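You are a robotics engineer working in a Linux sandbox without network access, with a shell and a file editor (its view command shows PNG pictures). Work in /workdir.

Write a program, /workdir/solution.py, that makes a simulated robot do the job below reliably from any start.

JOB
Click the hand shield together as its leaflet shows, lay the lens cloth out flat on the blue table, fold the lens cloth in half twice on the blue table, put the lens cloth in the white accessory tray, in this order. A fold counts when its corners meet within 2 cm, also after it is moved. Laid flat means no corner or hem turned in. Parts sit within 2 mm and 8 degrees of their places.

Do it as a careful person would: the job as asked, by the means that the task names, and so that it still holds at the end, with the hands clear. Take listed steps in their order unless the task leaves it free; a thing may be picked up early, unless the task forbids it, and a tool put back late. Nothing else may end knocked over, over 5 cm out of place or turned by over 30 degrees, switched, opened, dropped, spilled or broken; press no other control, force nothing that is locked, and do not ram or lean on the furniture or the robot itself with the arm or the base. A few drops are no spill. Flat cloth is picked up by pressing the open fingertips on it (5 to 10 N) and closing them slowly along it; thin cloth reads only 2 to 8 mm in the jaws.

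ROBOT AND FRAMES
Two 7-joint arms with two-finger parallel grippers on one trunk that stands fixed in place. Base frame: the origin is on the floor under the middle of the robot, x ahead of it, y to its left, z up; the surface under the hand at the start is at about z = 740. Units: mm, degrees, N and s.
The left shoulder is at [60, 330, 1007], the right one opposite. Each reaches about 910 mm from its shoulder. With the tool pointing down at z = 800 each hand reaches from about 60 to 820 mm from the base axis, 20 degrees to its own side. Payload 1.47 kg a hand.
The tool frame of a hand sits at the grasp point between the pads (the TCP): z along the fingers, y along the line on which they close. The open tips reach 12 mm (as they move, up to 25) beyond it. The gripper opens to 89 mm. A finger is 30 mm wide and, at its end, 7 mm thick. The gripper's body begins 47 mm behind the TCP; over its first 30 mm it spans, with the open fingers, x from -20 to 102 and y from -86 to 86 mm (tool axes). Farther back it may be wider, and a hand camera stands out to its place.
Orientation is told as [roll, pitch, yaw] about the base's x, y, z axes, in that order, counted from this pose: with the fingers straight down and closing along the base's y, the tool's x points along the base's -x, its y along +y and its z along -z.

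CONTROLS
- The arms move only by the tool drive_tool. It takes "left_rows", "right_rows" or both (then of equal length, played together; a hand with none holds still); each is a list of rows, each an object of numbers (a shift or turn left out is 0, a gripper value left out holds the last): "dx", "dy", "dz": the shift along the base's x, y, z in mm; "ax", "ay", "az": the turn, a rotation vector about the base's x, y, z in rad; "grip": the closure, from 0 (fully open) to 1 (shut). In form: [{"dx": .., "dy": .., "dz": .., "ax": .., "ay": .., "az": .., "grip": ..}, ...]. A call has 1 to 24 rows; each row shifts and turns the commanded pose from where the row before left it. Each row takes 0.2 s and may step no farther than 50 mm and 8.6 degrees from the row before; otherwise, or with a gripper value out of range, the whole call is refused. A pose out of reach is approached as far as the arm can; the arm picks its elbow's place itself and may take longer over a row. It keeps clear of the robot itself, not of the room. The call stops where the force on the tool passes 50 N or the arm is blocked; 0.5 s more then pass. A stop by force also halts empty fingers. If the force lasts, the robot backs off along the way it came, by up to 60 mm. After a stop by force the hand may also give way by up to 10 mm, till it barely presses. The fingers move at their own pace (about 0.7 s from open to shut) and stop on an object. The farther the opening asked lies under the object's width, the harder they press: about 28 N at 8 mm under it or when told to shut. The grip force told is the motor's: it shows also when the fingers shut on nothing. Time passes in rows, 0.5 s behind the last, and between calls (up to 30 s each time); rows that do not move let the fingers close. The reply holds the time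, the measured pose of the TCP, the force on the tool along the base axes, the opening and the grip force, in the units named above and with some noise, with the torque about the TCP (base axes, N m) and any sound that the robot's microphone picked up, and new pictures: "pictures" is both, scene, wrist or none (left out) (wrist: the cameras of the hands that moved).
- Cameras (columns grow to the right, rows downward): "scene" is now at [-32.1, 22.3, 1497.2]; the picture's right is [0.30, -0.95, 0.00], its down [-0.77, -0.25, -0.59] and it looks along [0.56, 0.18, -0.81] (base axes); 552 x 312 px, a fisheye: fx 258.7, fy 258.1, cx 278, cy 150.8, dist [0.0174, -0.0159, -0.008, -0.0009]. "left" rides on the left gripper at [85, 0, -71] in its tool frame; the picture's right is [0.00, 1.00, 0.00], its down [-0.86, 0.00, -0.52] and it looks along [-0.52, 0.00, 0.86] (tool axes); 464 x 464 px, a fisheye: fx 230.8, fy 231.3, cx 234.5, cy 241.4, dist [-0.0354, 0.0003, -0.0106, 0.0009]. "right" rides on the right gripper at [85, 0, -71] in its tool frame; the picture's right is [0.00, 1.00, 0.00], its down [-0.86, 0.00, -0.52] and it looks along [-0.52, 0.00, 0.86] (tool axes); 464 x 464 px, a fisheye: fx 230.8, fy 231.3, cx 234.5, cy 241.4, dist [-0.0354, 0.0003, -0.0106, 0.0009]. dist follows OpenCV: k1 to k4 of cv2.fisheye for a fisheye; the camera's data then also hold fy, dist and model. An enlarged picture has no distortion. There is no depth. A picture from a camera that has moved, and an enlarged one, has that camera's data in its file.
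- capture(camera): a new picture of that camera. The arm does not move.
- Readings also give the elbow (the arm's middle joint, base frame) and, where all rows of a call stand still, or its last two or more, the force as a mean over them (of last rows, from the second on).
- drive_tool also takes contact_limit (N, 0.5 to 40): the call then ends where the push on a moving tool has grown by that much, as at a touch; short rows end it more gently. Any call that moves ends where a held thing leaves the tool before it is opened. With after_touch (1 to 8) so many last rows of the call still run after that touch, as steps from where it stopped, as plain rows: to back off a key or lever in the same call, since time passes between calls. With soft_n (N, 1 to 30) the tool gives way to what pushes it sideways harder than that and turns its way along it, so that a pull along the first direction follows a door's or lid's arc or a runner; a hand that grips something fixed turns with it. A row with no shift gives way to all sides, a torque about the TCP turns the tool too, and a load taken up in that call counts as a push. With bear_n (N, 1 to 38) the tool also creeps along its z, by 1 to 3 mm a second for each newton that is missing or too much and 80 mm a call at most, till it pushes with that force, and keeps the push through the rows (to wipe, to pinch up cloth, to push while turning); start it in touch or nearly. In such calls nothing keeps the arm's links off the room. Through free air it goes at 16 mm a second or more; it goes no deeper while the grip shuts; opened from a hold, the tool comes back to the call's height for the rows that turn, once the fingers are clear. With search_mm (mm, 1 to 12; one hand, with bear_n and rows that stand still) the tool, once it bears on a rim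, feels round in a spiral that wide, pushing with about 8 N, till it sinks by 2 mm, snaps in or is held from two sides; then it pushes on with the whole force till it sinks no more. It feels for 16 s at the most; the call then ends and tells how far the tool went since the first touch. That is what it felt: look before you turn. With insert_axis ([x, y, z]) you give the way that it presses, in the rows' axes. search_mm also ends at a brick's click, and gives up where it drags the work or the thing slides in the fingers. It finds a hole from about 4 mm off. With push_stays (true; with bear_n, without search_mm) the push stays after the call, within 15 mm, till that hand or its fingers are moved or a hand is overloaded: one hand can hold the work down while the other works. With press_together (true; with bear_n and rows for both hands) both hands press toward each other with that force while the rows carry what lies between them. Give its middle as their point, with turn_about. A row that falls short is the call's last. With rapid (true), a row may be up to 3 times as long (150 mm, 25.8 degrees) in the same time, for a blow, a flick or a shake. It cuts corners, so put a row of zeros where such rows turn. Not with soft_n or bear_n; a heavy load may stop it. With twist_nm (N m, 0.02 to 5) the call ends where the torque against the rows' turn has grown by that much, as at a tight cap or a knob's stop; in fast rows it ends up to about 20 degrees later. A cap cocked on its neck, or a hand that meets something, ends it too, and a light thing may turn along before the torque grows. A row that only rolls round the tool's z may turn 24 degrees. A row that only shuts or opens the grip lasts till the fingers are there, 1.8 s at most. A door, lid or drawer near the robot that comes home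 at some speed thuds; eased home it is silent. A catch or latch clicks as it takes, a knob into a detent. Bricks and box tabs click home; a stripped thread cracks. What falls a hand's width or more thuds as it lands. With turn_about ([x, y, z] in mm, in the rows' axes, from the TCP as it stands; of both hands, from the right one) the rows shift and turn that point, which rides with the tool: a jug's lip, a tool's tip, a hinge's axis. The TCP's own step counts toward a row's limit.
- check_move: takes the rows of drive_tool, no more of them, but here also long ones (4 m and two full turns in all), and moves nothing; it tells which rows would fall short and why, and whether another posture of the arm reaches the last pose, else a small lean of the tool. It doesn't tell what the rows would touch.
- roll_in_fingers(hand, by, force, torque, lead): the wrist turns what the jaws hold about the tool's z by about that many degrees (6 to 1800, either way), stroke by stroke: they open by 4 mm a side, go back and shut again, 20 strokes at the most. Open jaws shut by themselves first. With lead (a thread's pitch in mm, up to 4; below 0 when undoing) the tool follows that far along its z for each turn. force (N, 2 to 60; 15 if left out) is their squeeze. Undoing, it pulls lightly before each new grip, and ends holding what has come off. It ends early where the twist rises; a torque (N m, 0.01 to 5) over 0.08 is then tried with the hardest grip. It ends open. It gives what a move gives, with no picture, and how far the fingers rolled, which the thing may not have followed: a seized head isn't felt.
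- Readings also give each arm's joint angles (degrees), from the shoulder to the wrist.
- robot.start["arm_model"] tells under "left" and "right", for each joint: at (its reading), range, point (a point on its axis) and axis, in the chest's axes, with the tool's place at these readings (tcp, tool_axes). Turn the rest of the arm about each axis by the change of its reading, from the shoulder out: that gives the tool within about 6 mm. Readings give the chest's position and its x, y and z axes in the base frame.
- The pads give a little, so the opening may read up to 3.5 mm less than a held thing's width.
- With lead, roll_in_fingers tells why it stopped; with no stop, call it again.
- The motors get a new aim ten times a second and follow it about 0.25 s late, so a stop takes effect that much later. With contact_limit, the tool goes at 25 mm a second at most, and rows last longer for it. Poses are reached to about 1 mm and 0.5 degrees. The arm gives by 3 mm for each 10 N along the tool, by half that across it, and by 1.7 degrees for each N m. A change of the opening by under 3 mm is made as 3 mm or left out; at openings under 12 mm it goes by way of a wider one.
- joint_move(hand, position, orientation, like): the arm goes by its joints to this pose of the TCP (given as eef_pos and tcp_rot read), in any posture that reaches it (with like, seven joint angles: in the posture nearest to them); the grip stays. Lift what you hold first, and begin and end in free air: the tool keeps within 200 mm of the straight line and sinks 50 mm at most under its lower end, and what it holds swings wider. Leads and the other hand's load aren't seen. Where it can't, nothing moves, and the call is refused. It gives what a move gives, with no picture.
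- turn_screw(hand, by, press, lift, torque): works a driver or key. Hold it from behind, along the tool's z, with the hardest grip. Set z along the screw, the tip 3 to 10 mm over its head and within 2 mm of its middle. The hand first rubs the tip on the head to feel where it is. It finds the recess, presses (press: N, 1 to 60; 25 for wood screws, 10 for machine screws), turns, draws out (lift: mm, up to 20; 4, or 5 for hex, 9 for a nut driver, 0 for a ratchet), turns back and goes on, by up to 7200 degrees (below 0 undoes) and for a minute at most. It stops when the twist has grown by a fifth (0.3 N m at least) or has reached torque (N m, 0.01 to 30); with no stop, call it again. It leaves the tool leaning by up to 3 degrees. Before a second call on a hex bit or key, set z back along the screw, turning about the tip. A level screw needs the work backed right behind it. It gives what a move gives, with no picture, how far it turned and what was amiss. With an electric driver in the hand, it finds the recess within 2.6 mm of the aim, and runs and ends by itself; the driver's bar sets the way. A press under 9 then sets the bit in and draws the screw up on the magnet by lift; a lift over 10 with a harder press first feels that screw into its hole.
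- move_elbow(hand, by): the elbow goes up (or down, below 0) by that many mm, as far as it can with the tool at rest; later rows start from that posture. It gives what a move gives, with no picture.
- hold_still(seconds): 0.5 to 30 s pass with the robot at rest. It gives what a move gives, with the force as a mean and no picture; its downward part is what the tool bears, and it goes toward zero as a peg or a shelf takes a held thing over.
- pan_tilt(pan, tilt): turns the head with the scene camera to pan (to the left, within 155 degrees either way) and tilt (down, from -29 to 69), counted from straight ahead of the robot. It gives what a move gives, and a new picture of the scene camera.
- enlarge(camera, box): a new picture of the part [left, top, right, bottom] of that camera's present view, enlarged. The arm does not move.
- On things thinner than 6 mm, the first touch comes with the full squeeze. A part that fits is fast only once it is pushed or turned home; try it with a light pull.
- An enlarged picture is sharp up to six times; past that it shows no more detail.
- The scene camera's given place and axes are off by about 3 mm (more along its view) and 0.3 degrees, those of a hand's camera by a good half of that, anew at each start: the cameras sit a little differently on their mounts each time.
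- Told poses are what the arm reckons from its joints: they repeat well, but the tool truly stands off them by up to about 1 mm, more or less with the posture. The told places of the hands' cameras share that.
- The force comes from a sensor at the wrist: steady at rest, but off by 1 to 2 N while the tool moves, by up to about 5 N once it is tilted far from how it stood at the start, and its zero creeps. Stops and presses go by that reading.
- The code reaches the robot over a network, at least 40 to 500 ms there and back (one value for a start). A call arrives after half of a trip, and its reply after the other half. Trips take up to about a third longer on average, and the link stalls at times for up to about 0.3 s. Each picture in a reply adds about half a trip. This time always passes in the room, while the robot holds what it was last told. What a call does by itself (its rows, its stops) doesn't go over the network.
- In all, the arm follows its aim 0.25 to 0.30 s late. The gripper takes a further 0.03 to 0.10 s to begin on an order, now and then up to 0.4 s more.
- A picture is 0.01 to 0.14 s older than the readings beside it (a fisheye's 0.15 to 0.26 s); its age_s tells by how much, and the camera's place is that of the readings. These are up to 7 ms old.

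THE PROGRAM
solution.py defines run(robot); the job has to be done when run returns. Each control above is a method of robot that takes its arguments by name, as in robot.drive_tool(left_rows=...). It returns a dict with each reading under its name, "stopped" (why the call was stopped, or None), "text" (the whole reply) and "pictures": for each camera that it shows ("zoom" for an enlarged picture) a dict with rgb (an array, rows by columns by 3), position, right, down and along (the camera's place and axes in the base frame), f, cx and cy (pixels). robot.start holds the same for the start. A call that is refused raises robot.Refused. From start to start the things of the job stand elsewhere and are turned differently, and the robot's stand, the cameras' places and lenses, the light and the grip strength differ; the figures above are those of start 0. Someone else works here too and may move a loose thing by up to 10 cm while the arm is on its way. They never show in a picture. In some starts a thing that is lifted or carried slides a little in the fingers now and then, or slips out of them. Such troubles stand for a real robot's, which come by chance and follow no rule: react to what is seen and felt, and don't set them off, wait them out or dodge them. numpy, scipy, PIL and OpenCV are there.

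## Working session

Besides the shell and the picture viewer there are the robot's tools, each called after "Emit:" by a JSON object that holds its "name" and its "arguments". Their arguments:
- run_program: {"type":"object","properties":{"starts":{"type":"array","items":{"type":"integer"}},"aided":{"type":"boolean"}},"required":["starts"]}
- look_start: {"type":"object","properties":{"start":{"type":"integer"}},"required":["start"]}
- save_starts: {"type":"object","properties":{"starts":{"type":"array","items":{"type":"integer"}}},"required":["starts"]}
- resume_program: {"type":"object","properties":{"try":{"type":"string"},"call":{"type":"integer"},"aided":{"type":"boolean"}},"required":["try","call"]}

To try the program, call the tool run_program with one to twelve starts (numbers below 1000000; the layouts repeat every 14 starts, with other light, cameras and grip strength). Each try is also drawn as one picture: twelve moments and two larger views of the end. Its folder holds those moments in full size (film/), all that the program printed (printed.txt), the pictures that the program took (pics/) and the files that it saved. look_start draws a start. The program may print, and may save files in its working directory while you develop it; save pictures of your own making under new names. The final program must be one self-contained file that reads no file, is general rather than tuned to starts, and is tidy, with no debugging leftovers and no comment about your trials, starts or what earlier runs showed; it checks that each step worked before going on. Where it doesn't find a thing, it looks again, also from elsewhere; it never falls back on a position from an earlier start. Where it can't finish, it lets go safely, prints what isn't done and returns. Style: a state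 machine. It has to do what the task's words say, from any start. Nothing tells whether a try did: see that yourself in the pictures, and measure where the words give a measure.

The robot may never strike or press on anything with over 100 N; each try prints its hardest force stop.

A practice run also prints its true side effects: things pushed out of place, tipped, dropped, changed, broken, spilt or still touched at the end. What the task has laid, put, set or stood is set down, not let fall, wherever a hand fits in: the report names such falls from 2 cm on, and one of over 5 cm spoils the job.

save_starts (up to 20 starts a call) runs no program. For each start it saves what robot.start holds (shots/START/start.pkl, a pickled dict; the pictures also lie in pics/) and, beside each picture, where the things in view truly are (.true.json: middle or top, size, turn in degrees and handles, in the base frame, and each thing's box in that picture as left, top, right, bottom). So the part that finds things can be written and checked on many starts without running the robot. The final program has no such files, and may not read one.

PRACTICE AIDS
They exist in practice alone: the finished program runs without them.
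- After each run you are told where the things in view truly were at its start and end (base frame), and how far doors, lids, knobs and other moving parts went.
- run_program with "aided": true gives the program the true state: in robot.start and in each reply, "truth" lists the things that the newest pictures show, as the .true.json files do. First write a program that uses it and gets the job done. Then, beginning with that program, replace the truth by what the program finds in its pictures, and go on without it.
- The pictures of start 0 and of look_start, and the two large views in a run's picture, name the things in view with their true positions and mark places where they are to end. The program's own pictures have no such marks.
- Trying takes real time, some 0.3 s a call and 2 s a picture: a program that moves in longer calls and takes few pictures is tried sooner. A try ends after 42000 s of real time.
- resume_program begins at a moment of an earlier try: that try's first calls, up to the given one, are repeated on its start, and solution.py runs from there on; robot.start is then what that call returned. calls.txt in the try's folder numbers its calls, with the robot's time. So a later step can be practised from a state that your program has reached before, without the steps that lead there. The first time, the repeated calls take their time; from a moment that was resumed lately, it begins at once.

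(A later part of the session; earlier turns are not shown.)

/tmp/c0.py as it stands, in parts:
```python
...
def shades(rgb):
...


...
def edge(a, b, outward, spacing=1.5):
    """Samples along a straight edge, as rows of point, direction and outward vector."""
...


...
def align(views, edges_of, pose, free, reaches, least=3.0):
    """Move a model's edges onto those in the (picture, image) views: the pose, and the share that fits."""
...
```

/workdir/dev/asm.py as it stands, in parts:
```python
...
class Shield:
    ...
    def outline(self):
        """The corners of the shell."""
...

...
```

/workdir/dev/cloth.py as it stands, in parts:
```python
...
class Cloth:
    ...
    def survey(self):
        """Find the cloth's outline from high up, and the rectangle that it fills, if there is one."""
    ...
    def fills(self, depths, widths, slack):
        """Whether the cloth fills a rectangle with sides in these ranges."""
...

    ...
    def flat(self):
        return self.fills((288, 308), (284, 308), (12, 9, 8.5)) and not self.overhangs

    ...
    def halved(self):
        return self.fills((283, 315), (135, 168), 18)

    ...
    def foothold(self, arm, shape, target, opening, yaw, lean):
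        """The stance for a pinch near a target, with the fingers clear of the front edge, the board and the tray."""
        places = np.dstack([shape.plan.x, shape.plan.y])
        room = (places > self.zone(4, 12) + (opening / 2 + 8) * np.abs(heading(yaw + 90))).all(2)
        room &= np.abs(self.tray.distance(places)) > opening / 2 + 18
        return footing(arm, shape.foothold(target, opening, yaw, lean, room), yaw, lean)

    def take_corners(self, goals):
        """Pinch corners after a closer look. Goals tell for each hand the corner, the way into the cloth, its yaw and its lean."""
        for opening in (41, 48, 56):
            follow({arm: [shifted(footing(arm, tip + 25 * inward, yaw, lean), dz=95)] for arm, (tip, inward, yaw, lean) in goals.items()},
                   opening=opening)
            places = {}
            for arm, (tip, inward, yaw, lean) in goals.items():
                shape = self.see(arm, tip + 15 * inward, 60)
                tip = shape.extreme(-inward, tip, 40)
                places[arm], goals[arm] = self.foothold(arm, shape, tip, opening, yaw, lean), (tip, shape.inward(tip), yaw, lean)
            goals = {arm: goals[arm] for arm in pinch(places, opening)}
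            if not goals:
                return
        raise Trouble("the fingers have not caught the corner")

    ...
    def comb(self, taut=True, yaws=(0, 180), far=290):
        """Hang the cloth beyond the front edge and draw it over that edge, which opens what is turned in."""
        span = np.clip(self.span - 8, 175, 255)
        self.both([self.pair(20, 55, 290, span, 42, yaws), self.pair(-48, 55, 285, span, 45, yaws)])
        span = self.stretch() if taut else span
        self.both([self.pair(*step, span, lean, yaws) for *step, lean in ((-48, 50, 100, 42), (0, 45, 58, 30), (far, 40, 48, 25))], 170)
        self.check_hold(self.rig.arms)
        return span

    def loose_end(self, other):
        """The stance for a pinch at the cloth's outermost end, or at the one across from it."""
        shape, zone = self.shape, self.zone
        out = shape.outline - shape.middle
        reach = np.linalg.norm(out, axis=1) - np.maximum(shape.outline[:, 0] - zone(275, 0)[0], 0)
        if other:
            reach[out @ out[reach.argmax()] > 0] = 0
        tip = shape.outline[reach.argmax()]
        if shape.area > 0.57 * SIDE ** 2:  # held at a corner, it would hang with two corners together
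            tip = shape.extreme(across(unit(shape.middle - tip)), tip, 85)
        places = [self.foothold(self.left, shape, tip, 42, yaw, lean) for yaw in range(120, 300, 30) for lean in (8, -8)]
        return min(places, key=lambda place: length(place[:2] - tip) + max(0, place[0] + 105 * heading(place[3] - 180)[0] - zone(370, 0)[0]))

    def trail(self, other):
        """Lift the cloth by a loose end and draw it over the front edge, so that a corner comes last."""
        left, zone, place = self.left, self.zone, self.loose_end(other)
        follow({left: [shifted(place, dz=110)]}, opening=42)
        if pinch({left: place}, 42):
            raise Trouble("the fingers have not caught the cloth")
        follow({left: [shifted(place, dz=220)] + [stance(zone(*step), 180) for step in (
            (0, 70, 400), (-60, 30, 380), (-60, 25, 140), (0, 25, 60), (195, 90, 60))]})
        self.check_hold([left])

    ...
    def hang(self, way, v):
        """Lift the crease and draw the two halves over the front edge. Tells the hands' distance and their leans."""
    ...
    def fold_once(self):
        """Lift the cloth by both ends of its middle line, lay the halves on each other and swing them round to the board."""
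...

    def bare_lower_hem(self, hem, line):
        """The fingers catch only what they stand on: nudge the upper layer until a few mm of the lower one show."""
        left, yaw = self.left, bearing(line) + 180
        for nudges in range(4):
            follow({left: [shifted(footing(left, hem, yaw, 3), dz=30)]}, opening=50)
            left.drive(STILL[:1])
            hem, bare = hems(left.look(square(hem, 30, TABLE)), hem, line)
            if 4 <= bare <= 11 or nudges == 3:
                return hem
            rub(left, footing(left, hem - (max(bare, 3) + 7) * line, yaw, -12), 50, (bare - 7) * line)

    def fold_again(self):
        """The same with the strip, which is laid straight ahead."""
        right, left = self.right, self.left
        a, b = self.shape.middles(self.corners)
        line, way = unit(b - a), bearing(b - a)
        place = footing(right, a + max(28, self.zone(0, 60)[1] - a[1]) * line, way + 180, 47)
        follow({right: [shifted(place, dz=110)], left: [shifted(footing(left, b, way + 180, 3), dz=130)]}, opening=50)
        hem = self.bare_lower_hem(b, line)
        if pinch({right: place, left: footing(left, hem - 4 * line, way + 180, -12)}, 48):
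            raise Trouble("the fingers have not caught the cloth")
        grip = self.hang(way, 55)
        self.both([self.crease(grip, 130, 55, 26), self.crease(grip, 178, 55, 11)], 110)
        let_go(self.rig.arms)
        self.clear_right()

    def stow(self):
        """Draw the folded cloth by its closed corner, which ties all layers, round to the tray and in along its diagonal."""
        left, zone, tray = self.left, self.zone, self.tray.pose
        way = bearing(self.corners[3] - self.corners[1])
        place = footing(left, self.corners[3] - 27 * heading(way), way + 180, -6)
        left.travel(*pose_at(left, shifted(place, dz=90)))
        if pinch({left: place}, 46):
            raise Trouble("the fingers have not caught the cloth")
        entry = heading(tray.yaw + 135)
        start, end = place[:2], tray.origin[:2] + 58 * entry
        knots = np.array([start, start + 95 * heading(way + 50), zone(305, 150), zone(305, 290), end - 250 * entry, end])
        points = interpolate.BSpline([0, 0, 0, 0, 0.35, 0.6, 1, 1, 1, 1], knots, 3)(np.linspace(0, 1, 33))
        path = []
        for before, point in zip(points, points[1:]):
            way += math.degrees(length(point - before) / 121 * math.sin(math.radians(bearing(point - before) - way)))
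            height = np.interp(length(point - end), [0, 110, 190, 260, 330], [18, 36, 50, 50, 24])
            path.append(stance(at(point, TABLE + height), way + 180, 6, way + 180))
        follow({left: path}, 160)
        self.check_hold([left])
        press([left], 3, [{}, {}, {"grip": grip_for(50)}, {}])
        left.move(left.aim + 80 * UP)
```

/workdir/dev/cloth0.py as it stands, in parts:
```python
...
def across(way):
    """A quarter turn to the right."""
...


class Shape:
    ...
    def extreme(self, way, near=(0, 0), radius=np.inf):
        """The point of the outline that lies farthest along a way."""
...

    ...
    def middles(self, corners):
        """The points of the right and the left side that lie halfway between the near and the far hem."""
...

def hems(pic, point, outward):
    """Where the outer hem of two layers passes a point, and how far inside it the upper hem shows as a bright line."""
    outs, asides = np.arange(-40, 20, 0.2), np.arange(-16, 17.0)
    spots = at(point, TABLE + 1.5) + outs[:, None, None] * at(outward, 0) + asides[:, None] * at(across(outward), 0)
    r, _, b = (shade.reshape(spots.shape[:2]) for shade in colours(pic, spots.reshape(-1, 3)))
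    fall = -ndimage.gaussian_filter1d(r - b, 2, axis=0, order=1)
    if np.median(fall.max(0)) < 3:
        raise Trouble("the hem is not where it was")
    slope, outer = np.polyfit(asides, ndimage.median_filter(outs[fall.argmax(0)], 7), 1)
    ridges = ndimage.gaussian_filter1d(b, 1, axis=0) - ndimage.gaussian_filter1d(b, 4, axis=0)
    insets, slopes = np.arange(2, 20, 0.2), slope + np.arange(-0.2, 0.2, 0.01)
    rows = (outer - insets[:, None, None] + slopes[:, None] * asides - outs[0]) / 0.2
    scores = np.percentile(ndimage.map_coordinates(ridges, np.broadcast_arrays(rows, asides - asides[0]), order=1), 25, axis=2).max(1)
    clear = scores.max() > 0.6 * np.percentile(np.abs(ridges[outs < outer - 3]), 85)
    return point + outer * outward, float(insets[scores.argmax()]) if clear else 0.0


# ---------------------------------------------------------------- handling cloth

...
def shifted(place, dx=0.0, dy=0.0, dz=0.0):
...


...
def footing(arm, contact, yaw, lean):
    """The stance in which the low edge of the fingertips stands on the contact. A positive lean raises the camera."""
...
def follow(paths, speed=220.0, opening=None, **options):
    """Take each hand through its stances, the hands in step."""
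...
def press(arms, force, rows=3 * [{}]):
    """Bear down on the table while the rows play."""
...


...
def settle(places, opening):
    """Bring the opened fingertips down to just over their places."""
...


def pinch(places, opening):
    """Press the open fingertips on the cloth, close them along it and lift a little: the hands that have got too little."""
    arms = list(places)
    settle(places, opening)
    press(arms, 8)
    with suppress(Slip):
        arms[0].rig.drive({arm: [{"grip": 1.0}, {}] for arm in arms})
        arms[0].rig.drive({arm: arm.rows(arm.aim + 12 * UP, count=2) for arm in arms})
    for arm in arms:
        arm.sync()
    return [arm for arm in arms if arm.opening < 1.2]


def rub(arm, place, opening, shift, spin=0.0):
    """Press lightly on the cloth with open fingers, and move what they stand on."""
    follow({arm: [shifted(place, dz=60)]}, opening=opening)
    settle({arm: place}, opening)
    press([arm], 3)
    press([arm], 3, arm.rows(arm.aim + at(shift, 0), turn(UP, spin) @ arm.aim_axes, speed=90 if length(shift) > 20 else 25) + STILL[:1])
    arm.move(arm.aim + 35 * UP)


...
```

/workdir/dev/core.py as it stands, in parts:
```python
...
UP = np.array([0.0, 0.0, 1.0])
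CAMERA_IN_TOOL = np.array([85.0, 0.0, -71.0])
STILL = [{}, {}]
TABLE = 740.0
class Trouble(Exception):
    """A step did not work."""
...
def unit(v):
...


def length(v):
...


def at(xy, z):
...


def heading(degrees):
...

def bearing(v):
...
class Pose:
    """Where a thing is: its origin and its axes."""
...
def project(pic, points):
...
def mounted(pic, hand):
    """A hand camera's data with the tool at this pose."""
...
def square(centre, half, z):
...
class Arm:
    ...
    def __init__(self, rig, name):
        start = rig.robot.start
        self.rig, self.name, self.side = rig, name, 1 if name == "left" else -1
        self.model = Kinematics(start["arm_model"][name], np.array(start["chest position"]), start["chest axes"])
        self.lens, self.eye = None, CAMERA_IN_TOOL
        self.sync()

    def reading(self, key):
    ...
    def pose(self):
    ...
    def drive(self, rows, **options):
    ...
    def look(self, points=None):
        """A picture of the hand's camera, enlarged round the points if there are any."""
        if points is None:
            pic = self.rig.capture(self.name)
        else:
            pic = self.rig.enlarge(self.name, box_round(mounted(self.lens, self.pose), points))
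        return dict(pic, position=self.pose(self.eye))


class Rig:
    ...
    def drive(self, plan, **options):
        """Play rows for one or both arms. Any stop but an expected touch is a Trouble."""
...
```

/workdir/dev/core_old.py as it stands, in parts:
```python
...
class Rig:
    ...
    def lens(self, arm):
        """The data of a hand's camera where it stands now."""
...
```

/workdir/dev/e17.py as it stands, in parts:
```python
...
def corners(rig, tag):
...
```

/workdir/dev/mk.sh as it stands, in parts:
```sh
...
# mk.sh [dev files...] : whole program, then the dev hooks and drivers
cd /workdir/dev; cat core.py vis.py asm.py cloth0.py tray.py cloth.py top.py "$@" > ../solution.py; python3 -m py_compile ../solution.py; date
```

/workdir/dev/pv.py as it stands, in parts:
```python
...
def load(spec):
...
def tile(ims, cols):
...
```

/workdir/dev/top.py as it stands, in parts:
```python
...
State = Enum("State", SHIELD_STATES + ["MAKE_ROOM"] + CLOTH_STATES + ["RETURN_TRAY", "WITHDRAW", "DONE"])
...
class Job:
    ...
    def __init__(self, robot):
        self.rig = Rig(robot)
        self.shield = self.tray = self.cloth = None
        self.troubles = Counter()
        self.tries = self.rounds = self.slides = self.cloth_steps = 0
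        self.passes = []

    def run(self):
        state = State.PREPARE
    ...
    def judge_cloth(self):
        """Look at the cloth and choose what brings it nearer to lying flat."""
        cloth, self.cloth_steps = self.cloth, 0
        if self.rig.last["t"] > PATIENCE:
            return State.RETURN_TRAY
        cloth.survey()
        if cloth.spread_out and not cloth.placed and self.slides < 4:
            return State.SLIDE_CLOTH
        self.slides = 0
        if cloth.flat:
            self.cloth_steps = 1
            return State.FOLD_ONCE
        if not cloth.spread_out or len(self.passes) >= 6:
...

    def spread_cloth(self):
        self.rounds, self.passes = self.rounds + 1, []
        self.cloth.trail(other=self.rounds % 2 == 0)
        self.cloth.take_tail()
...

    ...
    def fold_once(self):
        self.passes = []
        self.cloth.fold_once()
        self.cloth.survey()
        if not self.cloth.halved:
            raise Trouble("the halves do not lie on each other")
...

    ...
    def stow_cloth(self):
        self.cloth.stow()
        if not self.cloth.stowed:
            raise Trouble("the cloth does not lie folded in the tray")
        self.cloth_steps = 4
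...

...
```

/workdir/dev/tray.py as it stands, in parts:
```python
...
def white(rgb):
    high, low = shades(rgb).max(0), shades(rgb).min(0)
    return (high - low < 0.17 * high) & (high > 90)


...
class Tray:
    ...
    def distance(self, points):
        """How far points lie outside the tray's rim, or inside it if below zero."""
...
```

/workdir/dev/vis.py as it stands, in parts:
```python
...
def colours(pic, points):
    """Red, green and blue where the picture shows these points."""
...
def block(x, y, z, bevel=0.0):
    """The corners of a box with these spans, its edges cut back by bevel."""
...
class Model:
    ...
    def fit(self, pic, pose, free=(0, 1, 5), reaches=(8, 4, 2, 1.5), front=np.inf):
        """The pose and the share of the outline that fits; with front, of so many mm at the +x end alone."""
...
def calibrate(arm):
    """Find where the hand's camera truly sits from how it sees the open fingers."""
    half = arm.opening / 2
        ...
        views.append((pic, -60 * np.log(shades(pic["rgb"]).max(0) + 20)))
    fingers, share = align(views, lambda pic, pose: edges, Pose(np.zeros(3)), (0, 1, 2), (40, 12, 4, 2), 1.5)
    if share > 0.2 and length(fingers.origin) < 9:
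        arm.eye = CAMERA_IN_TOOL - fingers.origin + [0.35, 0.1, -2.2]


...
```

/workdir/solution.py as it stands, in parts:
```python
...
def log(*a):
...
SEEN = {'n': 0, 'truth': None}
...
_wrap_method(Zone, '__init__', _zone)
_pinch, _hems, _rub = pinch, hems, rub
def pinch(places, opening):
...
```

```bash
cd /workdir/runs && ls 040_start126/pics | head -16; cat ../dev/pv.py | head -40; python3 - <<'E'
import glob,pickle,numpy as np,re
for d in sorted(glob.glob('03[89]_start*')+glob.glob('040_start*')):
    f=sorted(glob.glob(d+'/p_*.pkl'))
    z=[l for l in open(d+'/log.txt') if l.startswith('zone')]
    for p in f:
        pic,pos,axes,op,T=pickle.load(open(p,'rb'))
        if 'survey' in p and abs(pos[1]-200)<500 and z and int(p.split('p_')[1][:3])>3:
            print(d,np.round(axes.T@(pic['position']-pos)-[85,0,-71],1),z[0].strip()); break
E
```

```text
000_left.json
000_left.png
000_right.json
000_right.png
000_scene.json
000_scene.png
001_left.json
001_left.png
002_zoom.json
002_zoom.png
003_zoom.json
003_zoom.png
004_right.json
004_right.png
005_zoom.json
005_zoom.png
# plan views of saved looks: pv.py cols half step  run:start:picnum[@u,v] ...
import sys, glob, pickle, re; sys.path[:0] = ['/workdir', '/workdir/dev']
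import solution as S; S.log = lambda *a: None
from solution import *
from PIL import Image
np.set_printoptions(suppress=True, precision=1, linewidth=200)
def zone_in(d):
    for l in open(d + '/log.txt'):
        if l.startswith('zone'): return np.array([float(x) for x in re.findall(r'[-\d.]+', l)])
    k = int(d.split('start')[-1]) % 14
    return np.array((320, 322.5) if k in (0, 2, 3, 6, 9, 10) else (370, 122.5) if k in (7, 11) else (370, 172.5))
def load(spec):
    r, s, n = spec.split(':'); d = f'/workdir/runs/{int(r):03d}_start{s}'
    f = glob.glob(f'{d}/p_{int(n):03d}_*.pkl')[0]; return (*pickle.load(open(f, 'rb')), zone_in(d), f)
def corners_of(T):
    t = next((t for t in T or [] if t['name'] == 'lens cloth'), None)
    return None if t is None else np.array(t['own_corners'])
def view(spec, half, step, mark=True):
    spec, _, c = spec.partition('@'); pic, pos, axes, op, T, o, f = load(spec)
    if c == 'raw': im = cv2.resize(pic['rgb'], (int(2 * half / step) + 1,) * 2); P = None
    else:
        c = o + [float(x) for x in c.split(',')] if c else on_plane(pic, np.array(pic['rgb'].shape[1::-1]) / 2, TABLE)[:2] if pic.get('model') != 'fisheye' else o + [160, 170]
        P = Plan(pic, c, half, TABLE + 2, step); im = P.rgb.copy()
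    K = corners_of(T)
    if mark and K is not None and P:
        for i, k in enumerate(K):
            q = P.cell(on_plane(pic, project(pic, k), TABLE + 2)).astype(int); cv2.circle(im, tuple(map(int, q)), 2, [(255, 0, 0), (0, 160, 0), (0, 0, 255), (200, 0, 200)][i], -1)
    if P: im = np.ascontiguousarray(im[::-1, ::-1])
    cv2.putText(im, spec, (3, 14), 0, 0.45, (0, 0, 0), 1); return im
def tile(ims, cols):
    h, w = max(i.shape[0] for i in ims), max(i.shape[1] for i in ims); out = np.zeros((-(-len(ims) // cols) * h, cols * w, 3), np.uint8)
    for n, im in enumerate(ims): out[n // cols * h:n // cols * h + im.shape[0], n % cols * w:n % cols * w + im.shape[1]] = im
    Image.fromarray(out).save('/workdir/pics/m.png')
if __name__ == '__main__':
    tile([view(s, float(sys.argv[2]), float(sys.argv[3])) for s in sys.argv[4:]], int(sys.argv[1]))
038_start100 [-0.6  0.8 -2.4] zone [319.56135899 321.58766128]
038_start101 [-1.  -1.1 -0.6] zone [321.4017525  322.60435448]
038_start102 [-2.  -0.9  1.9] zone [368.39937061 169.17667948]
038_start103 [-0.4  0.3  0.5] zone [369.50592865 169.86734795]
038_start104 [ 0.4  0.4 -4.8] zone [319.75587482 323.26586231]
038_start105 [-0.7 -1.8 -2. ] zone [368.54052763 120.41371823]
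038_start106 [ 0.7  0.4 -2.5] zone [370.4114145  170.92153109]
038_start107 [ 2.3  0.5 -5.4] zone [319.83557249 320.06345457]
038_start108 [0.  1.7 0.2] zone [316.73672785 319.97923688]
038_start110 [ 0.2  0.6 -0.7] zone [370.03335516 171.54342324]
038_start111 [-1.5 -2.1  1.2] zone [372.28368422 172.26967913]
039_start112 [-1.  -0.6  1.6] zone [319.62484117 322.78818905]
039_start113 [-1.3 -1.   2.3] zone [369.5847706  170.10406053]
039_start114 [-0.4 -0.4 -2.4] zone [319.88214329 320.05345713]
039_start115 [-0.3  1.3 -0.7] zone [319.63570186 321.03805819]
039_start116 [0.5 0.2 0.1] zone [368.41559606 170.939695  ]
039_start117 [-1.   0.5  1.3] zone [368.8707691 171.1510651]
039_start118 [ 1.3 -1.4 -1.5] zone [319.18436304 319.94339423]
039_start119 [-0.4 -0.4  1.4] zone [367.78194577 119.98658873]
039_start120 [ 0.9  1.4 -1.8] zone [367.88040141 172.85296709]
039_start121 [-0.9  1.3  0.8] zone [319.92944177 320.91482485]
039_start122 [ 1.5 -0.5 -1.3] zone [319.98632313 323.21806587]
039_start123 [-0.8 -0.4  1.6] zone [371.6556884  120.41829062]
040_start124 [-0.1  1.6 -1.7] zone [370.64512207 170.89824511]
040_start125 [-0.6 -2.   0.1] zone [368.22604729 171.49433562]
040_start126 [ 7.  -0.2 -3.5] zone [329.59581325 322.78428156]
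040_start127 [ 0.4 -0.4 -2.9] zone [371.02849116 174.44653475]
040_start128 [-0.7  0.3 -1.2] zone [319.4971789 320.4662032]
040_start129 [ 1.3  0.1 -2.4] zone [321.7296758  323.35272588]
040_start130 [-1.  -0.1  0.1] zone [369.00609746 172.73112089]
040_start132 [ 1.5  0.1 -1.9] zone [320.91829185 322.65603025]
040_start133 [ 2.2  0.2 -2.7] zone [368.20448648 121.92907269]
040_start134 [-0.6  1.3 -0.4] zone [369.48502342 170.36912329]
040_start135 [0.1 0.8 0.4] zone [320.19459384 322.24392382]
```

```bash
cd /workdir/dev && cat > v40.py <<'E'
import sys,glob,json
from pv import *
def rawpic(f):
    j=json.load(open(f[:-4]+'.json')); j={k:(np.array(v) if isinstance(v,list) else v) for k,v in j.items()}
    j['rgb']=np.array(Image.open(f).convert('RGB')); return j
def edges_for(op):
    half=op/2
    return np.concatenate([e for s in (-1, 1) for e in (
        edge([15, s * (half + 7.29), -2], [15, s * (half + 7.29), 9], [0, s, 0], 0.6),
        edge([14, s * (half + 3.5), 12.55], [14, s * (half + 6), 12.55], UP, 0.2),
        edge([-11, s * half, 11.98], [11, s * half, 11.98], UP, 1),
        edge([-15.06, s * half, -12], [-15.06, s * half, 7], [-1, 0, 0], 1))])
if __name__=='__main__':
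    ims=[]
    for spec in sys.argv[1:]:
        r,s,n=spec.split(':'); d='/workdir/runs/%03d_start%s/pics/'%(int(r),s); E=edges_for(88.9)
        views=[]
        for k in (int(n),int(n)+1):
            pic=mounted(rawpic(d+'%03d_zoom.png'%k),Pose(np.zeros(3))); views.append((pic,-60*np.log(shades(pic['rgb']).max(0)+20)))
        f,share=align(views,lambda pic,pose:E,Pose(np.zeros(3)),(0,1,2),(40,12,4,2),1.5); print(spec,f.origin,share)
        for pic,_ in views:
            im=pic['rgb'].copy()
            for q in project(pic,f(E[:,0])): cv2.circle(im,tuple(map(int,q)),1,(255,0,0),-1)
            for q in project(pic,E[:,0]+[-.35,-.1,2.2]): cv2.circle(im,tuple(map(int,q)),1,(0,255,0),-1)
            ims.append(cv2.resize(im,(400,400),interpolation=cv2.INTER_AREA))
    tile(ims,4)
E
python3 v40.py 40:126:2 40:125:2
```

```text
40:126:2 [-6.7  0.3  1.4] 0.27816901408450706
40:125:2 [ 0.9  2.1 -2.2] 0.4612676056338028
```

View /workdir/pics/m.png

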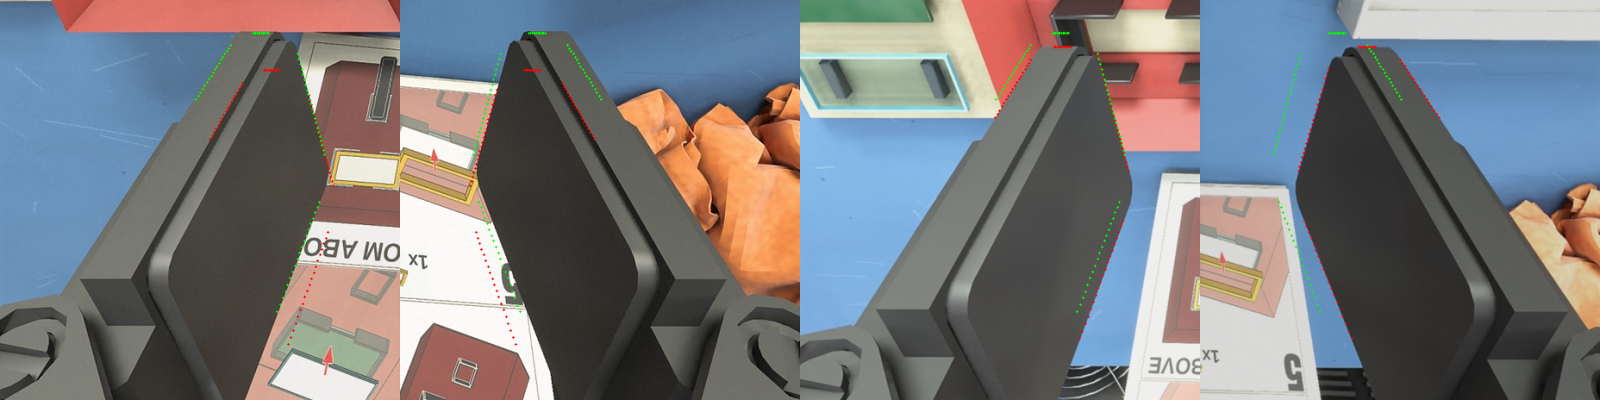

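```bash
cd /workdir/dev && cat > v41.py <<'E'
from v40 import *
import time,os
E=edges_for(88.9); seen=set()
for d in sorted(glob.glob('/workdir/runs/03[12789]_start*')+glob.glob('/workdir/runs/040_start*')):
    s=d.split('start')[-1]
    if s in seen or not os.path.exists(d+'/pics/006_zoom.png') or not os.path.exists(d+'/pics/002_zoom.png'): continue
    seen.add(s); line=s
    for n in (2,5):
        views=[]
        for k in (n,n+1):
            pic=mounted(rawpic(d+'/pics/%03d_zoom.png'%k),Pose(np.zeros(3))); views.append((pic,-60*np.log(shades(pic['rgb']).max(0)+20)))
        f,share=align(views,lambda pic,pose:E,Pose(np.zeros(3)),(0,1,2),(40,12,4,2),1.5)
        t=time.time()
        fits=[align(views,lambda pic,pose:E,Pose([x,y,-2.2*0+z]),(0,1,2),(14,6,4,2),1.5) for x in (-1.5,1.5) for y in (-1.2,1.2) for z in (-2,2)]+[(f,share)]
        g,sh=max(fits,key=lambda x:x[1])
        line+='  | %s %.2f'%(f.origin,share)+('  -> %s %.2f'%(g.origin,sh) if length(g.origin-f.origin)>0.3 else '')
    print(line.replace('  ',' '))
print(time.time()-t)
E
python3 v41.py
```

```text
46 | [ 1.4 -1. -0.7] 0.44 | [-0.1 1.4 -2.1] 0.39
56 | [-1.8 -0.6 -1.2] 0.50 | [ 0.2 0.1 -1.8] 0.50
59 | [-0.3 -0.2 -1. ] 0.44 | [ 4.1 -1.9 -4.2] 0.38
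60 | [-0.4 0.2 -1.1] 0.48 | [-0.6 0.3 -3.3] 0.50
63 | [0.4 0.7 0.2] 0.46 | [ 2. -1.3 -3.7] 0.46
67 | [ 0.7 -0. -2.7] 0.47 | [ 0.1 0.4 -2.2] 0.50
68 | [-1.4 1.3 -1.8] 0.45 | [-0.4 1.2 -2.1] 0.47
70 | [ 1. -1.4 -0.6] 0.43 | [ 3.2 1.8 -2.6] 0.49
71 | [0.6 1.4 0.3] 0.50 | [ 1.9 -1.1 -1.7] 0.43
76 | [ 0.8 -0.2 -1.5] 0.43 | [0.2 0.8 1.1] 0.41
81 | [ 1.6 1.4 -1.7] 0.50 | [ 0.1 -1.  0.8] 0.49
100 | [ 1. -0.8 0.1] 0.50 | [0.1 0.5 0.6] 0.50
101 | [ 1.3 1.2 -1.5] 0.49 | [ 1.8 0.5 -3.2] 0.50
102 | [ 2.3 1. -4. ] 0.37 | [-0.3 1.4 -0.3] 0.50
103 | [ 0.7 -0.2 -2.6] 0.44 | [ 1.3 0.9 -3.1] 0.29 -> [ 2.1 0.3 -4.1] 0.42
104 | [-0.2 -0.3 2.8] 0.50 | [ 2.6 0.8 -2.3] 0.50
105 | [ 1.  1.9 -0.1] 0.49 | [-0.4 -1.1 -1.2] 0.41
106 | [-0.3 -0.3 0.3] 0.49 | [ 1.  0.3 -2.7] 0.44
107 | [-2.1 -0.4 3.4] 0.38 | [ 1.3 1.4 -2.9] 0.38
108 | [ 0.3 -1.6 -2.3] 0.50 | [ 1.4 0.3 -3.9] 0.50
109 | [-0.8 -1.1 0.9] 0.45 | [ 1.2 0.5 -1.3] 0.45
110 | [ 0.1 -0.5 -1.4] 0.38 | [-0.3 0.3 -2.8] 0.46
111 | [ 1.8 2.2 -3.4] 0.38 | [-0.5 1.7 -1.5] 0.38
112 | [ 1.4 0.7 -3.8] 0.38 | [ 0.9 1. -1.7] 0.49
113 | [ 1.6 1.1 -4.4] 0.50 | [-1.2 -0.2 3. ] 0.48
114 | [0.7 0.5 0.3] 0.39 | [ 1. -1.5 -0.4] 0.48
115 | [ 0.6 -1.2 -1.4] 0.54 | [ 0.7 -2.1 -1.9] 0.50
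116 | [-0.3 -0.2 -2.2] 0.43 | [ 0.3 0.7 -2.5] 0.38
117 | [ 1.2 -0.4 -3.3] 0.50 | [ 1.4 -0.3 -2.5] 0.48
118 | [-1.1 1.5 -0.5] 0.51 | [0.3 2. 1. ] 0.49
119 | [ 0.6 0.5 -3.4] 0.45 | [ 2.2 -0.9 -1.9] 0.33
120 | [-0.5 -1.3 -0.5] 0.38 | [ 1.5 -0.8 -0.4] 0.44
121 | [ 1.1 -1.2 -2.8] 0.47 | [ 0.8 0.2 -2. ] 0.50
122 | [-1.3 0.6 -0.7] 0.50 | [ 0.8 0.2 -0.7] 0.50
123 | [ 1.2 0.5 -3.9] 0.44 | [-1.3 1.1 0.2] 0.48
124 | [ 0.4 -1.5 -0.5] 0.49 | [ 2.5 -0.1 -4. ] 0.47
125 | [ 0.9 2.1 -2.2] 0.46 | [-0.2 1.1 -4.9] 0.47
126 | [-6.7 0.3 1.4] 0.28 -> [0.7 0.3 1.4] 0.56 | [ 1.8 0.3 -0.2] 0.50
127 | [0.1 0.5 0.6] 0.38 | [1.1 2.2 0.2] 0.46
128 | [ 0.9 -0.2 -0.8] 0.47 | [ 0.3 -0.2 -1.1] 0.49
129 | [-1.  0.  0.3] 0.50 | [ 3.1 0.8 -1.3] 0.50
130 | [ 1.3 0.2 -2.2] 0.49 | [ 1.5 -0.1 -2.9] 0.45
131 | [ 1.1 -0.6 -1. ] 0.42 | [ 1.5 -0.4 -5.3] 0.38
132 | [-1.2 0. -0.2] 0.46 | [ 1.3 0.1 -3.6] 0.45
133 | [-2. -0.1 0.6] 0.53 | [-0.6 -0.7 -0.1] 0.50
134 | [ 1. -1.2 -1.8] 0.49 | [-0.8 1.  0.9] 0.38
135 | [ 0.2 -0.7 -2.5] 0.41 | [ 2.  0.5 -1.7] 0.46
0.2095050811767578
```

```bash
cd /workdir/runs && python3 - <<'E'
import glob,re
for d in sorted(glob.glob('03[89]_start*')+glob.glob('040_start*')):
    L=[l.rstrip() for l in open(d+'/log.txt') if not l.startswith('t')]
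    for i,l in enumerate(L[:-1]):
        m=re.match(r'  pic (\d+)_(survey|find) cloth (\[\[.*\]\]) top (\d+).* all (\d+)',l)
        if m and int(m[5])<60 and ('shape' in L[i+1] or m[2]=='find'): print(d,m[1],m[2],m[3],'top',m[4],'all',m[5],re.sub(r'.*size','',L[i+1]) if 'shape' in L[i+1] else '')
E
```

```text
038_start101 051 find [[49,161,4],[51,166,1],[30,152,5],[58,170,5]] top 27 all 33 
038_start101 052 survey [[49,161,4],[51,166,1],[30,152,5],[58,170,5]] top 27 all 33  [155. 154.  -3.] misfit [14.  6. 11.]
038_start101 054 find [[210,448,9],[214,442,5],[233,458,8],[203,438,9]] top 35 all 36 
038_start101 055 find [[210,448,9],[214,442,5],[233,458,8],[203,438,9]] top 35 all 36 
038_start101 056 find [[317,347,9],[321,340,5],[340,357,9],[311,337,9]] top 34 all 35 
038_start102 032 find [[60,147,1],[58,174,1],[54,178,1],[69,164,15]] top 24 all 31 
038_start102 033 survey [[60,147,1],[58,174,1],[54,178,1],[69,164,15]] top 24 all 31  [153. 161.  -2.] misfit [15.  6.  5.]
038_start102 035 find [[207,460,5],[217,438,5],[217,440,6],[190,447,16]] top 32 all 30 
038_start102 036 find [[207,460,5],[217,438,5],[217,440,6],[190,447,16]] top 32 all 30 
038_start102 037 find [[270,386,5],[287,367,5],[285,370,6],[257,368,16]] top 31 all 31 
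038_start108 021 find [[47,146,1],[47,153,1],[50,155,3],[59,143,1]] top 31 all 15 
038_start108 022 survey [[47,146,1],[47,153,1],[50,155,3],[59,143,1]] top 31 all 15  [151. 150.  -2.] misfit [13.  5. 10.]
038_start108 024 find [[219,471,5],[211,459,5],[203,446,5],[207,470,5]] top 40 all 29 
038_start108 026 survey [[219,471,5],[211,459,5],[203,446,5],[207,470,5]] top 40 all 29  [156. 142.   5.] misfit [11.  6. 10.]
040_start130 033 survey [[44,159,1],[51,169,6],[52,172,6],[67,165,1]] top 23 all 23  [150. 153.   1.] misfit [10.  3.  3.]
040_start130 034 survey [[44,159,1],[51,169,6],[52,172,6],[67,165,1]] top 23 all 23  [150. 153.   1.] misfit [10.  3.  3.]
```

```bash
cd /workdir/dev && python3 pv.py 3 125 0.55 38:108:22@120,100 38:101:52@120,100 38:102:33@120,100 38:108:25@130,512 38:101:54@130,512 38:102:35@130,512
```

```text
(no output)
```

View /workdir/pics/m.png

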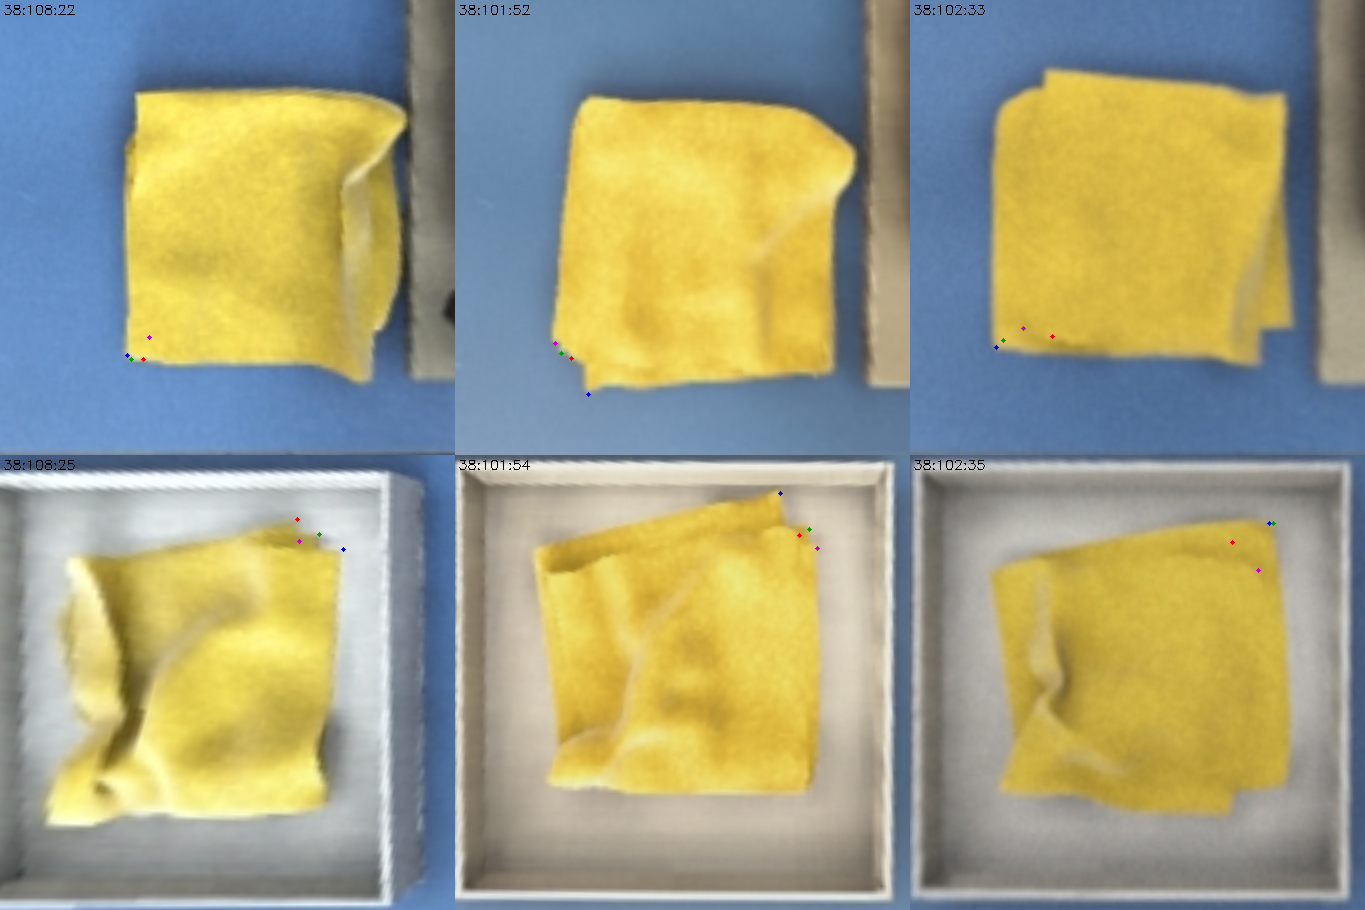

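```bash
cd /workdir/dev && for r in 038 039 040; do echo $r $(python3 v35.py $r | grep -c OK) / $(python3 v35.py $r | wc -l); done; python3 v35.py 038 039 040 | python3 -c "
import sys,re,collections
C=collections.defaultdict(lambda:[0,0])
for l in sys.stdin:
    m=re.search(r'(OK|--)  l +([\d.]+) \( *(\d+), *(\d+)\)',l)
    if not m or float(m[2])==0: continue
    w,a,b=float(m[2]),int(m[3]),int(m[4]); ok=m[1]=='OK'
    for k in (('w','<2.5' if w<2.5 else '>=2.5'),('d1','0-22' if a<=22 else '23-45' if a<=45 else '46-90' if a<=90 else '>90', 'pair' if b-a<20 else 'single')):
        C[k][0]+=ok; C[k][1]+=1
for k in sorted(C): print(k,C[k])
"
```

```text
038 14 / 46
039 15 / 35
040 15 / 56
('d1', '0-22', 'pair') [6, 11]
('d1', '0-22', 'single') [13, 25]
('d1', '23-45', 'pair') [5, 23]
('d1', '23-45', 'single') [9, 33]
('d1', '46-90', 'pair') [5, 12]
('d1', '46-90', 'single') [4, 11]
('d1', '>90', 'pair') [0, 8]
('d1', '>90', 'single') [2, 6]
('w', '<2.5') [29, 72]
('w', '>=2.5') [15, 57]
```

```bash
cd /workdir/dev && cp -r ../dev /tmp/dev_bak_040 2>/dev/null; python3 - <<'E'
import re
def sub(f,a,b,n=1):
    s=open(f).read(); assert s.count(a)>=1,(f,a); open(f,'w').write(s.replace(a,b,n))
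# white balance + calibration
sub('core.py','self.lens, self.eye = None, CAMERA_IN_TOOL','self.lens, self.eye, self.gains = None, CAMERA_IN_TOOL, np.ones(3)')
sub('core.py','return dict(pic, position=self.pose(self.eye))','return dict(pic, position=self.pose(self.eye), rgb=np.minimum(pic["rgb"] * self.gains, 255).astype(np.uint8))')
sub('vis.py','''"""Find where the hand's camera truly sits from how it sees the open fingers."""''','''"""Find the hand camera's true place from how it sees the open fingers, and its colour cast from the grey gripper."""''')
sub('vis.py','''    fingers, share = align(views, lambda pic, pose: edges, Pose(np.zeros(3)), (0, 1, 2), (40, 12, 4, 2), 1.5)
    if share > 0.2 and length(fingers.origin) < 9:
        arm.eye = CAMERA_IN_TOOL - fingers.origin + [0.35, 0.1, -2.2]
''','''    guesses = [(np.zeros(3), 40)] + [(corner, 14) for corner in block((-1, 2), (-1.2, 1.2), (-3.5, 0.5))]
    fingers, share = max((align(views, lambda pic, pose: edges, Pose(guess), (0, 1, 2), (reach, 8, 4, 2), 1.5) for guess, reach in guesses),
                         key=lambda fit: fit[1])
    if share > 0.28 and length(fingers.origin) < 9:
        arm.eye = CAMERA_IN_TOOL - fingers.origin + [0.35, 0.1, -2.2]
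    body = arm.lens["rgb"][395:440, 150:320].reshape(-1, 3)
    grey = body[body.max(1) < 250].sum(0) + 1.0
    arm.gains = np.minimum(grey.max() / grey, 1.5)
''')
sub('tray.py','high - low < 0.17 * high','high - low < 0.2 * high')
# hem
s=open('cloth0.py').read()
a=s.index('def hems('); b=s.index('# ---------------------------------------------------------------- handling cloth')
s=s[:a]+'''def hem_near(pic, point, outward):
    """Where a close picture shows the hem that passes near a point."""
    outs, asides = np.arange(-14, 14, 0.2), np.arange(-16, 17.0)
    spots = at(point, TABLE + 1.5) + outs[:, None, None] * at(outward, 0) + asides[:, None] * at(across(outward), 0)
    r, _, b = (shade.reshape(spots.shape[:2]) for shade in colours(pic, spots.reshape(-1, 3)))
    fall = -ndimage.gaussian_filter1d(r - b, 2, axis=0, order=1)
    out = np.median(outs[fall.argmax(0)])
    return point + out * outward if np.median(fall.max(0)) > 3 and abs(out) < 9 else point


'''+s[b:]
s=s.replace('''def pinch(places, opening):
    """Press the open fingertips on the cloth, close them along it and lift a little: the hands that have got too little."""
    arms = list(places)
    settle(places, opening)
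    press(arms, 8)
    with suppress(Slip):
        arms[0].rig.drive({arm: [{"grip": 1.0}, {}] for arm in arms})
''','''def shut(arms):
    arms[0].rig.drive({arm: [{"grip": 1.0}, {}] for arm in arms})


def pinch(places, opening, firmly=False):
    """Press the open fingertips on the cloth, close them along it and lift a little: the hands that have got too little."""
    arms = list(places)
    settle(places, opening)
    press(arms, 8)
    with suppress(Slip):
        shut(arms)
        weak = [arm for arm in arms if arm.opening > 0.25 and arm.reading("grasp_force") < 6]
        if firmly and weak:
            shut(weak)
''')
open('cloth0.py','w').write(s)
f='cloth.py'
sub(f,'return self.fills((288, 308), (284, 308), (12, 9, 8.5)) and not self.overhangs','return self.fills((292.5, 305), (287, 302), (10, 8, 8)) and not self.overhangs')
sub(f,'return self.fills((283, 315), (135, 168), 18)','return self.fills((289, 304), (140, 154), (14, 10, 10))')
sub(f,'''        room = (places > self.zone(4, 12) + (opening / 2 + 8) * np.abs(heading(yaw + 90))).all(2)
        room &= np.abs(self.tray.distance(places)) > opening / 2 + 18
''','''        soles = np.array([places + side * (opening / 2 + 8) * heading(yaw + 90) for side in (-1, 0, 1)])
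        soles = np.concatenate([soles, soles + 30 * np.sign(lean) * heading(yaw - 180)])
        rim = self.tray.distance(soles)
        room = (soles[:3, ..., 0].min(0) > self.zone(4, 0)[0]) & (soles[..., 1].min(0) > self.zone(0, 11)[1])
        room &= (rim.min(0) > 10) | (rim.max(0) < -14)
''')
sub(f,'for arm in pinch(places, opening)}','for arm in pinch(places, opening, firmly=True)}')
sub(f,'span = np.clip(self.span - 8, 175, 255)','span = np.clip(self.span - 8, 175, 255 if taut else 320)')
sub(f,'''    def loose_end(self, other):
        """The stance for a pinch at the cloth's outermost end, or at the one across from it."""''','''    def loose_end(self, other, toward):
        """The stance for a pinch at the cloth's outermost end, at the one across from it, or at the one toward a bearing."""''')
sub(f,'''        tip = shape.outline[reach.argmax()]
''','''        tip = shape.outline[reach.argmax()] if toward is None else shape.extreme(heading(toward))
''')
sub(f,'def trail(self, other):','def trail(self, other, toward):')
sub(f,'self.loose_end(other)','self.loose_end(other, toward)')
sub(f,'if pinch({left: place}, 42):','if pinch({left: place}, 42, firmly=True):')
s=open(f).read()
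a=s.index('    def bare_lower_hem'); b=s.index('        grip = self.hang(way, 55)')
s=s[:a]+'''    def fold_again(self):
        """The same with the strip, which is laid straight ahead. Only at the very hem do the fingers catch both layers."""
        right, left = self.right, self.left
        a, b = self.shape.middles(self.corners)
        line, way = unit(b - a), bearing(b - a)
        place, over = footing(right, a + max(14, self.zone(0, 60)[1] - a[1]) * line, way + 180, 47), footing(left, b, way + 180, 3)
        follow({right: 2 * [shifted(place, dz=110)], left: [shifted(over, dz=130), shifted(over, dz=30)]}, opening=40)
        left.drive(STILL[:1])
        hem = hem_near(left.look(square(b, 30, TABLE)), b, line)
        if pinch({right: place, left: footing(left, hem - 5 * line, way + 180, -12)}, 40):
            raise Trouble("the fingers have not caught the cloth")
'''+s[b:]
s=s.replace('def stow(self):','def stow(self, inset=27, opening=46):').replace('self.corners[3] - 27 * heading(way)','self.corners[3] - inset * heading(way)').replace('if pinch({left: place}, 46):','if pinch({left: place}, opening):')
s=s.replace('tray.origin[:2] + 58 * entry','tray.origin[:2] + (85 - inset) * entry')
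open(f,'w').write(s)
f='top.py'
sub(f,'''        self.passes = []

    def run''','''        self.passes, self.open_corner = [], None

    def run''')
sub(f,'''        cloth.survey()
        if cloth.spread_out and not''','''        cloth.survey()
        self.troubles[State.JUDGE_CLOTH] = self.troubles[State.FREE_CLOTH] = 0
        if cloth.spread_out and not''')
sub(f,'''        self.rounds, self.passes = self.rounds + 1, []
        self.cloth.trail(other=self.rounds % 2 == 0)''','''        toward, self.open_corner = self.open_corner, None
        self.rounds, self.passes = self.rounds + 1, []
        self.cloth.trail(self.rounds % 2 == 0, toward)''')
sub(f,'''        self.cloth.fold_once()
''','''        self.cloth.fold_once()
        self.open_corner = 135
''')
sub(f,'''        self.cloth.stow()
''','''        self.cloth.stow()
        self.open_corner = -45
''')
f='dbg.py'
sub(f,'_pinch, _hems, _rub = pinch, hems, rub','_pinch, _hem, _rub, _shut = pinch, hem_near, rub, shut')
s=open(f).read(); a=s.index('def pinch(places, opening):'); b=s.index('def rub(')
s=s[:a]+'''def pinch(places, opening, firmly=False):
    r = _pinch(places, opening, firmly); log('  pinch', opening, *['%s%s=%.1f/%.0f' % (a.name[0], np.round(p[:2] - SEEN.get('o', 0)).astype(int), a.opening, a.reading('grasp_force')) for a, p in places.items()]); return r
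def shut(arms):
    t = arms[0].rig.last['t']; _shut(arms); log('  shut %.1fs' % (arms[0].rig.last['t'] - t), *['%s=%.1f/%.0f' % (a.name[0], a.opening, a.reading('grasp_force')) for a in arms])
def hem_near(pic, p, w):
    r = _hem(pic, p, w); log('  hem moved %.1f' % ((r - p) @ w)); return r
'''+s[b:]
s+='''_cal = calibrate
def calibrate(arm):
    _cal(arm); log('calib', arm.name, np.round(arm.eye - CAMERA_IN_TOOL, 1), np.round(arm.gains, 2))
'''
open(f,'w').write(s)
E
grep -n "hems\|bare" *.py | grep -v "^[etvfc][0-9l]" | head; cat t21.py | head -60
```

```text
fold.py:69:    def bare_lower_hem(self, crease, hem):
fold.py:78:            log('drag', step, 'hem moved', (hem - last) @ line, 'bare', drawn)
fold.py:84:        """The same with the strip. The fingers catch only the layer that they stand on, so the lower hem is laid bare."""
fold.py:93:        hem = self.bare_lower_hem(a, b)
fold_037.py:69:    def bare_lower_hem(self, crease, hem):
fold_037.py:78:            log('drag', step, 'hem moved', (hem - last) @ line, 'bare', drawn)
fold_037.py:84:        """The same with the strip. The fingers catch only the layer that they stand on, so the lower hem is laid bare."""
fold_037.py:93:        hem = self.bare_lower_hem(a, b)
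import sys, pickle; sys.path.insert(0,'/workdir'); sys.path.insert(0,'/workdir/dev')
import fake; from fake import *
S.corner_shot = S.peek
POLY = {}
def _plan(self, pic, centre, half, z, step=1.0):
    self.pic, self.z, self.step = pic, z, step; half = np.broadcast_to(half, 2); self.origin = np.asarray(centre[:2], float) - half
    i, j = np.mgrid[:int(2 * half[0] / step) + 1, :int(2 * half[1] / step) + 1]
    self.x, self.y = self.origin[0] + i * step, self.origin[1] + j * step; self.seen = np.ones(i.shape, bool)
    self.rgb = np.zeros(i.shape + (3,), np.uint8); self.rgb[:] = (90, 140, 210)
    cv2.fillPoly(self.rgb, [np.round(self.cell(np.array(POLY['p'], float) + POLY['o'])).astype(np.int32)], (230, 200, 60))
S.Plan.__init__ = _plan
S.hems = lambda pic, p, w: (p, POLY['bare'].pop(0))
S.Tray.find = lambda self: S.look_over(self.arm, self.pose.origin[:2] + [0, -40], 330)
def sq(u, v, d, w, a): return [np.array([u, v]) + i * d / 2 * heading(a) + j * w / 2 * heading(a + 90) for i, j in ((-1, -1), (-1, 1), (1, 1), (1, -1))]
only = sys.argv[2:]
for k in map(int, sys.argv[1].split(',')):
    f = Fake(k); f.grip = 2.0; f.o = np.r_[ZONES[k], 740]; rig = S.Rig(f); rig.note(f.reply()); rig.left.sync(); rig.right.sync()
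    z = S.Zone.__new__(S.Zone); z.origin = POLY['o'] = S.SEEN['o'] = np.array(ZONES[k], float); T = S.Tray(rig, z); C = S.Cloth(rig, z, T)
    print('==== layout', k); rig.right.park()
    def step(name, poly, fn):
        if only and name not in only: return
        print('--', name)
        if poly is not None: POLY['p'] = poly; f.quiet = True; C.survey(); f.quiet = False
        fn()
    T.pose = level(z(265, 400), 740, -20); f.quiet = bool(only); T.slide_to(T.aside); f.quiet = False
    step('round', sq(140, 130, 90, 180, 10), lambda: (C.trail(False), POLY.update(p=[(25, 45), (150, 40), (260, 100), (130, 120)]), rig.left.move(rig.left.aim + [70, 30, 90]), C.take_tail(),
         POLY.update(p=[(300, 25), (300, 280), (60, 160)]), C.take_next_corner(), C.spread()))
    for comb in (False,):
        step('lay', sq(170, 160, 250, 280, -8), lambda: C.lay_back(comb))
    step('slide', sq(115, 180, 226, 290, 5), lambda: (print(C.spread_out, C.overhangs, C.placed), C.slide()))
    step('turn', sq(165, 175, 290, 265, 0), C.turn_round)
    step('fold1', sq(168, 182, 293, 293, 3), lambda: (print(C.flat, C.placed), C.fold_once()))
    POLY['bare'] = [0, 6]; step('fold2', sq(160, 100, 300, 148, 7), lambda: (print(C.halved), C.fold_again()))
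    step('stow', sq(123, 95, 150, 152, 0), lambda: (print(C.quartered), C.stow(), T.slide_to(level(z(265, 460), 740, 20))))
```

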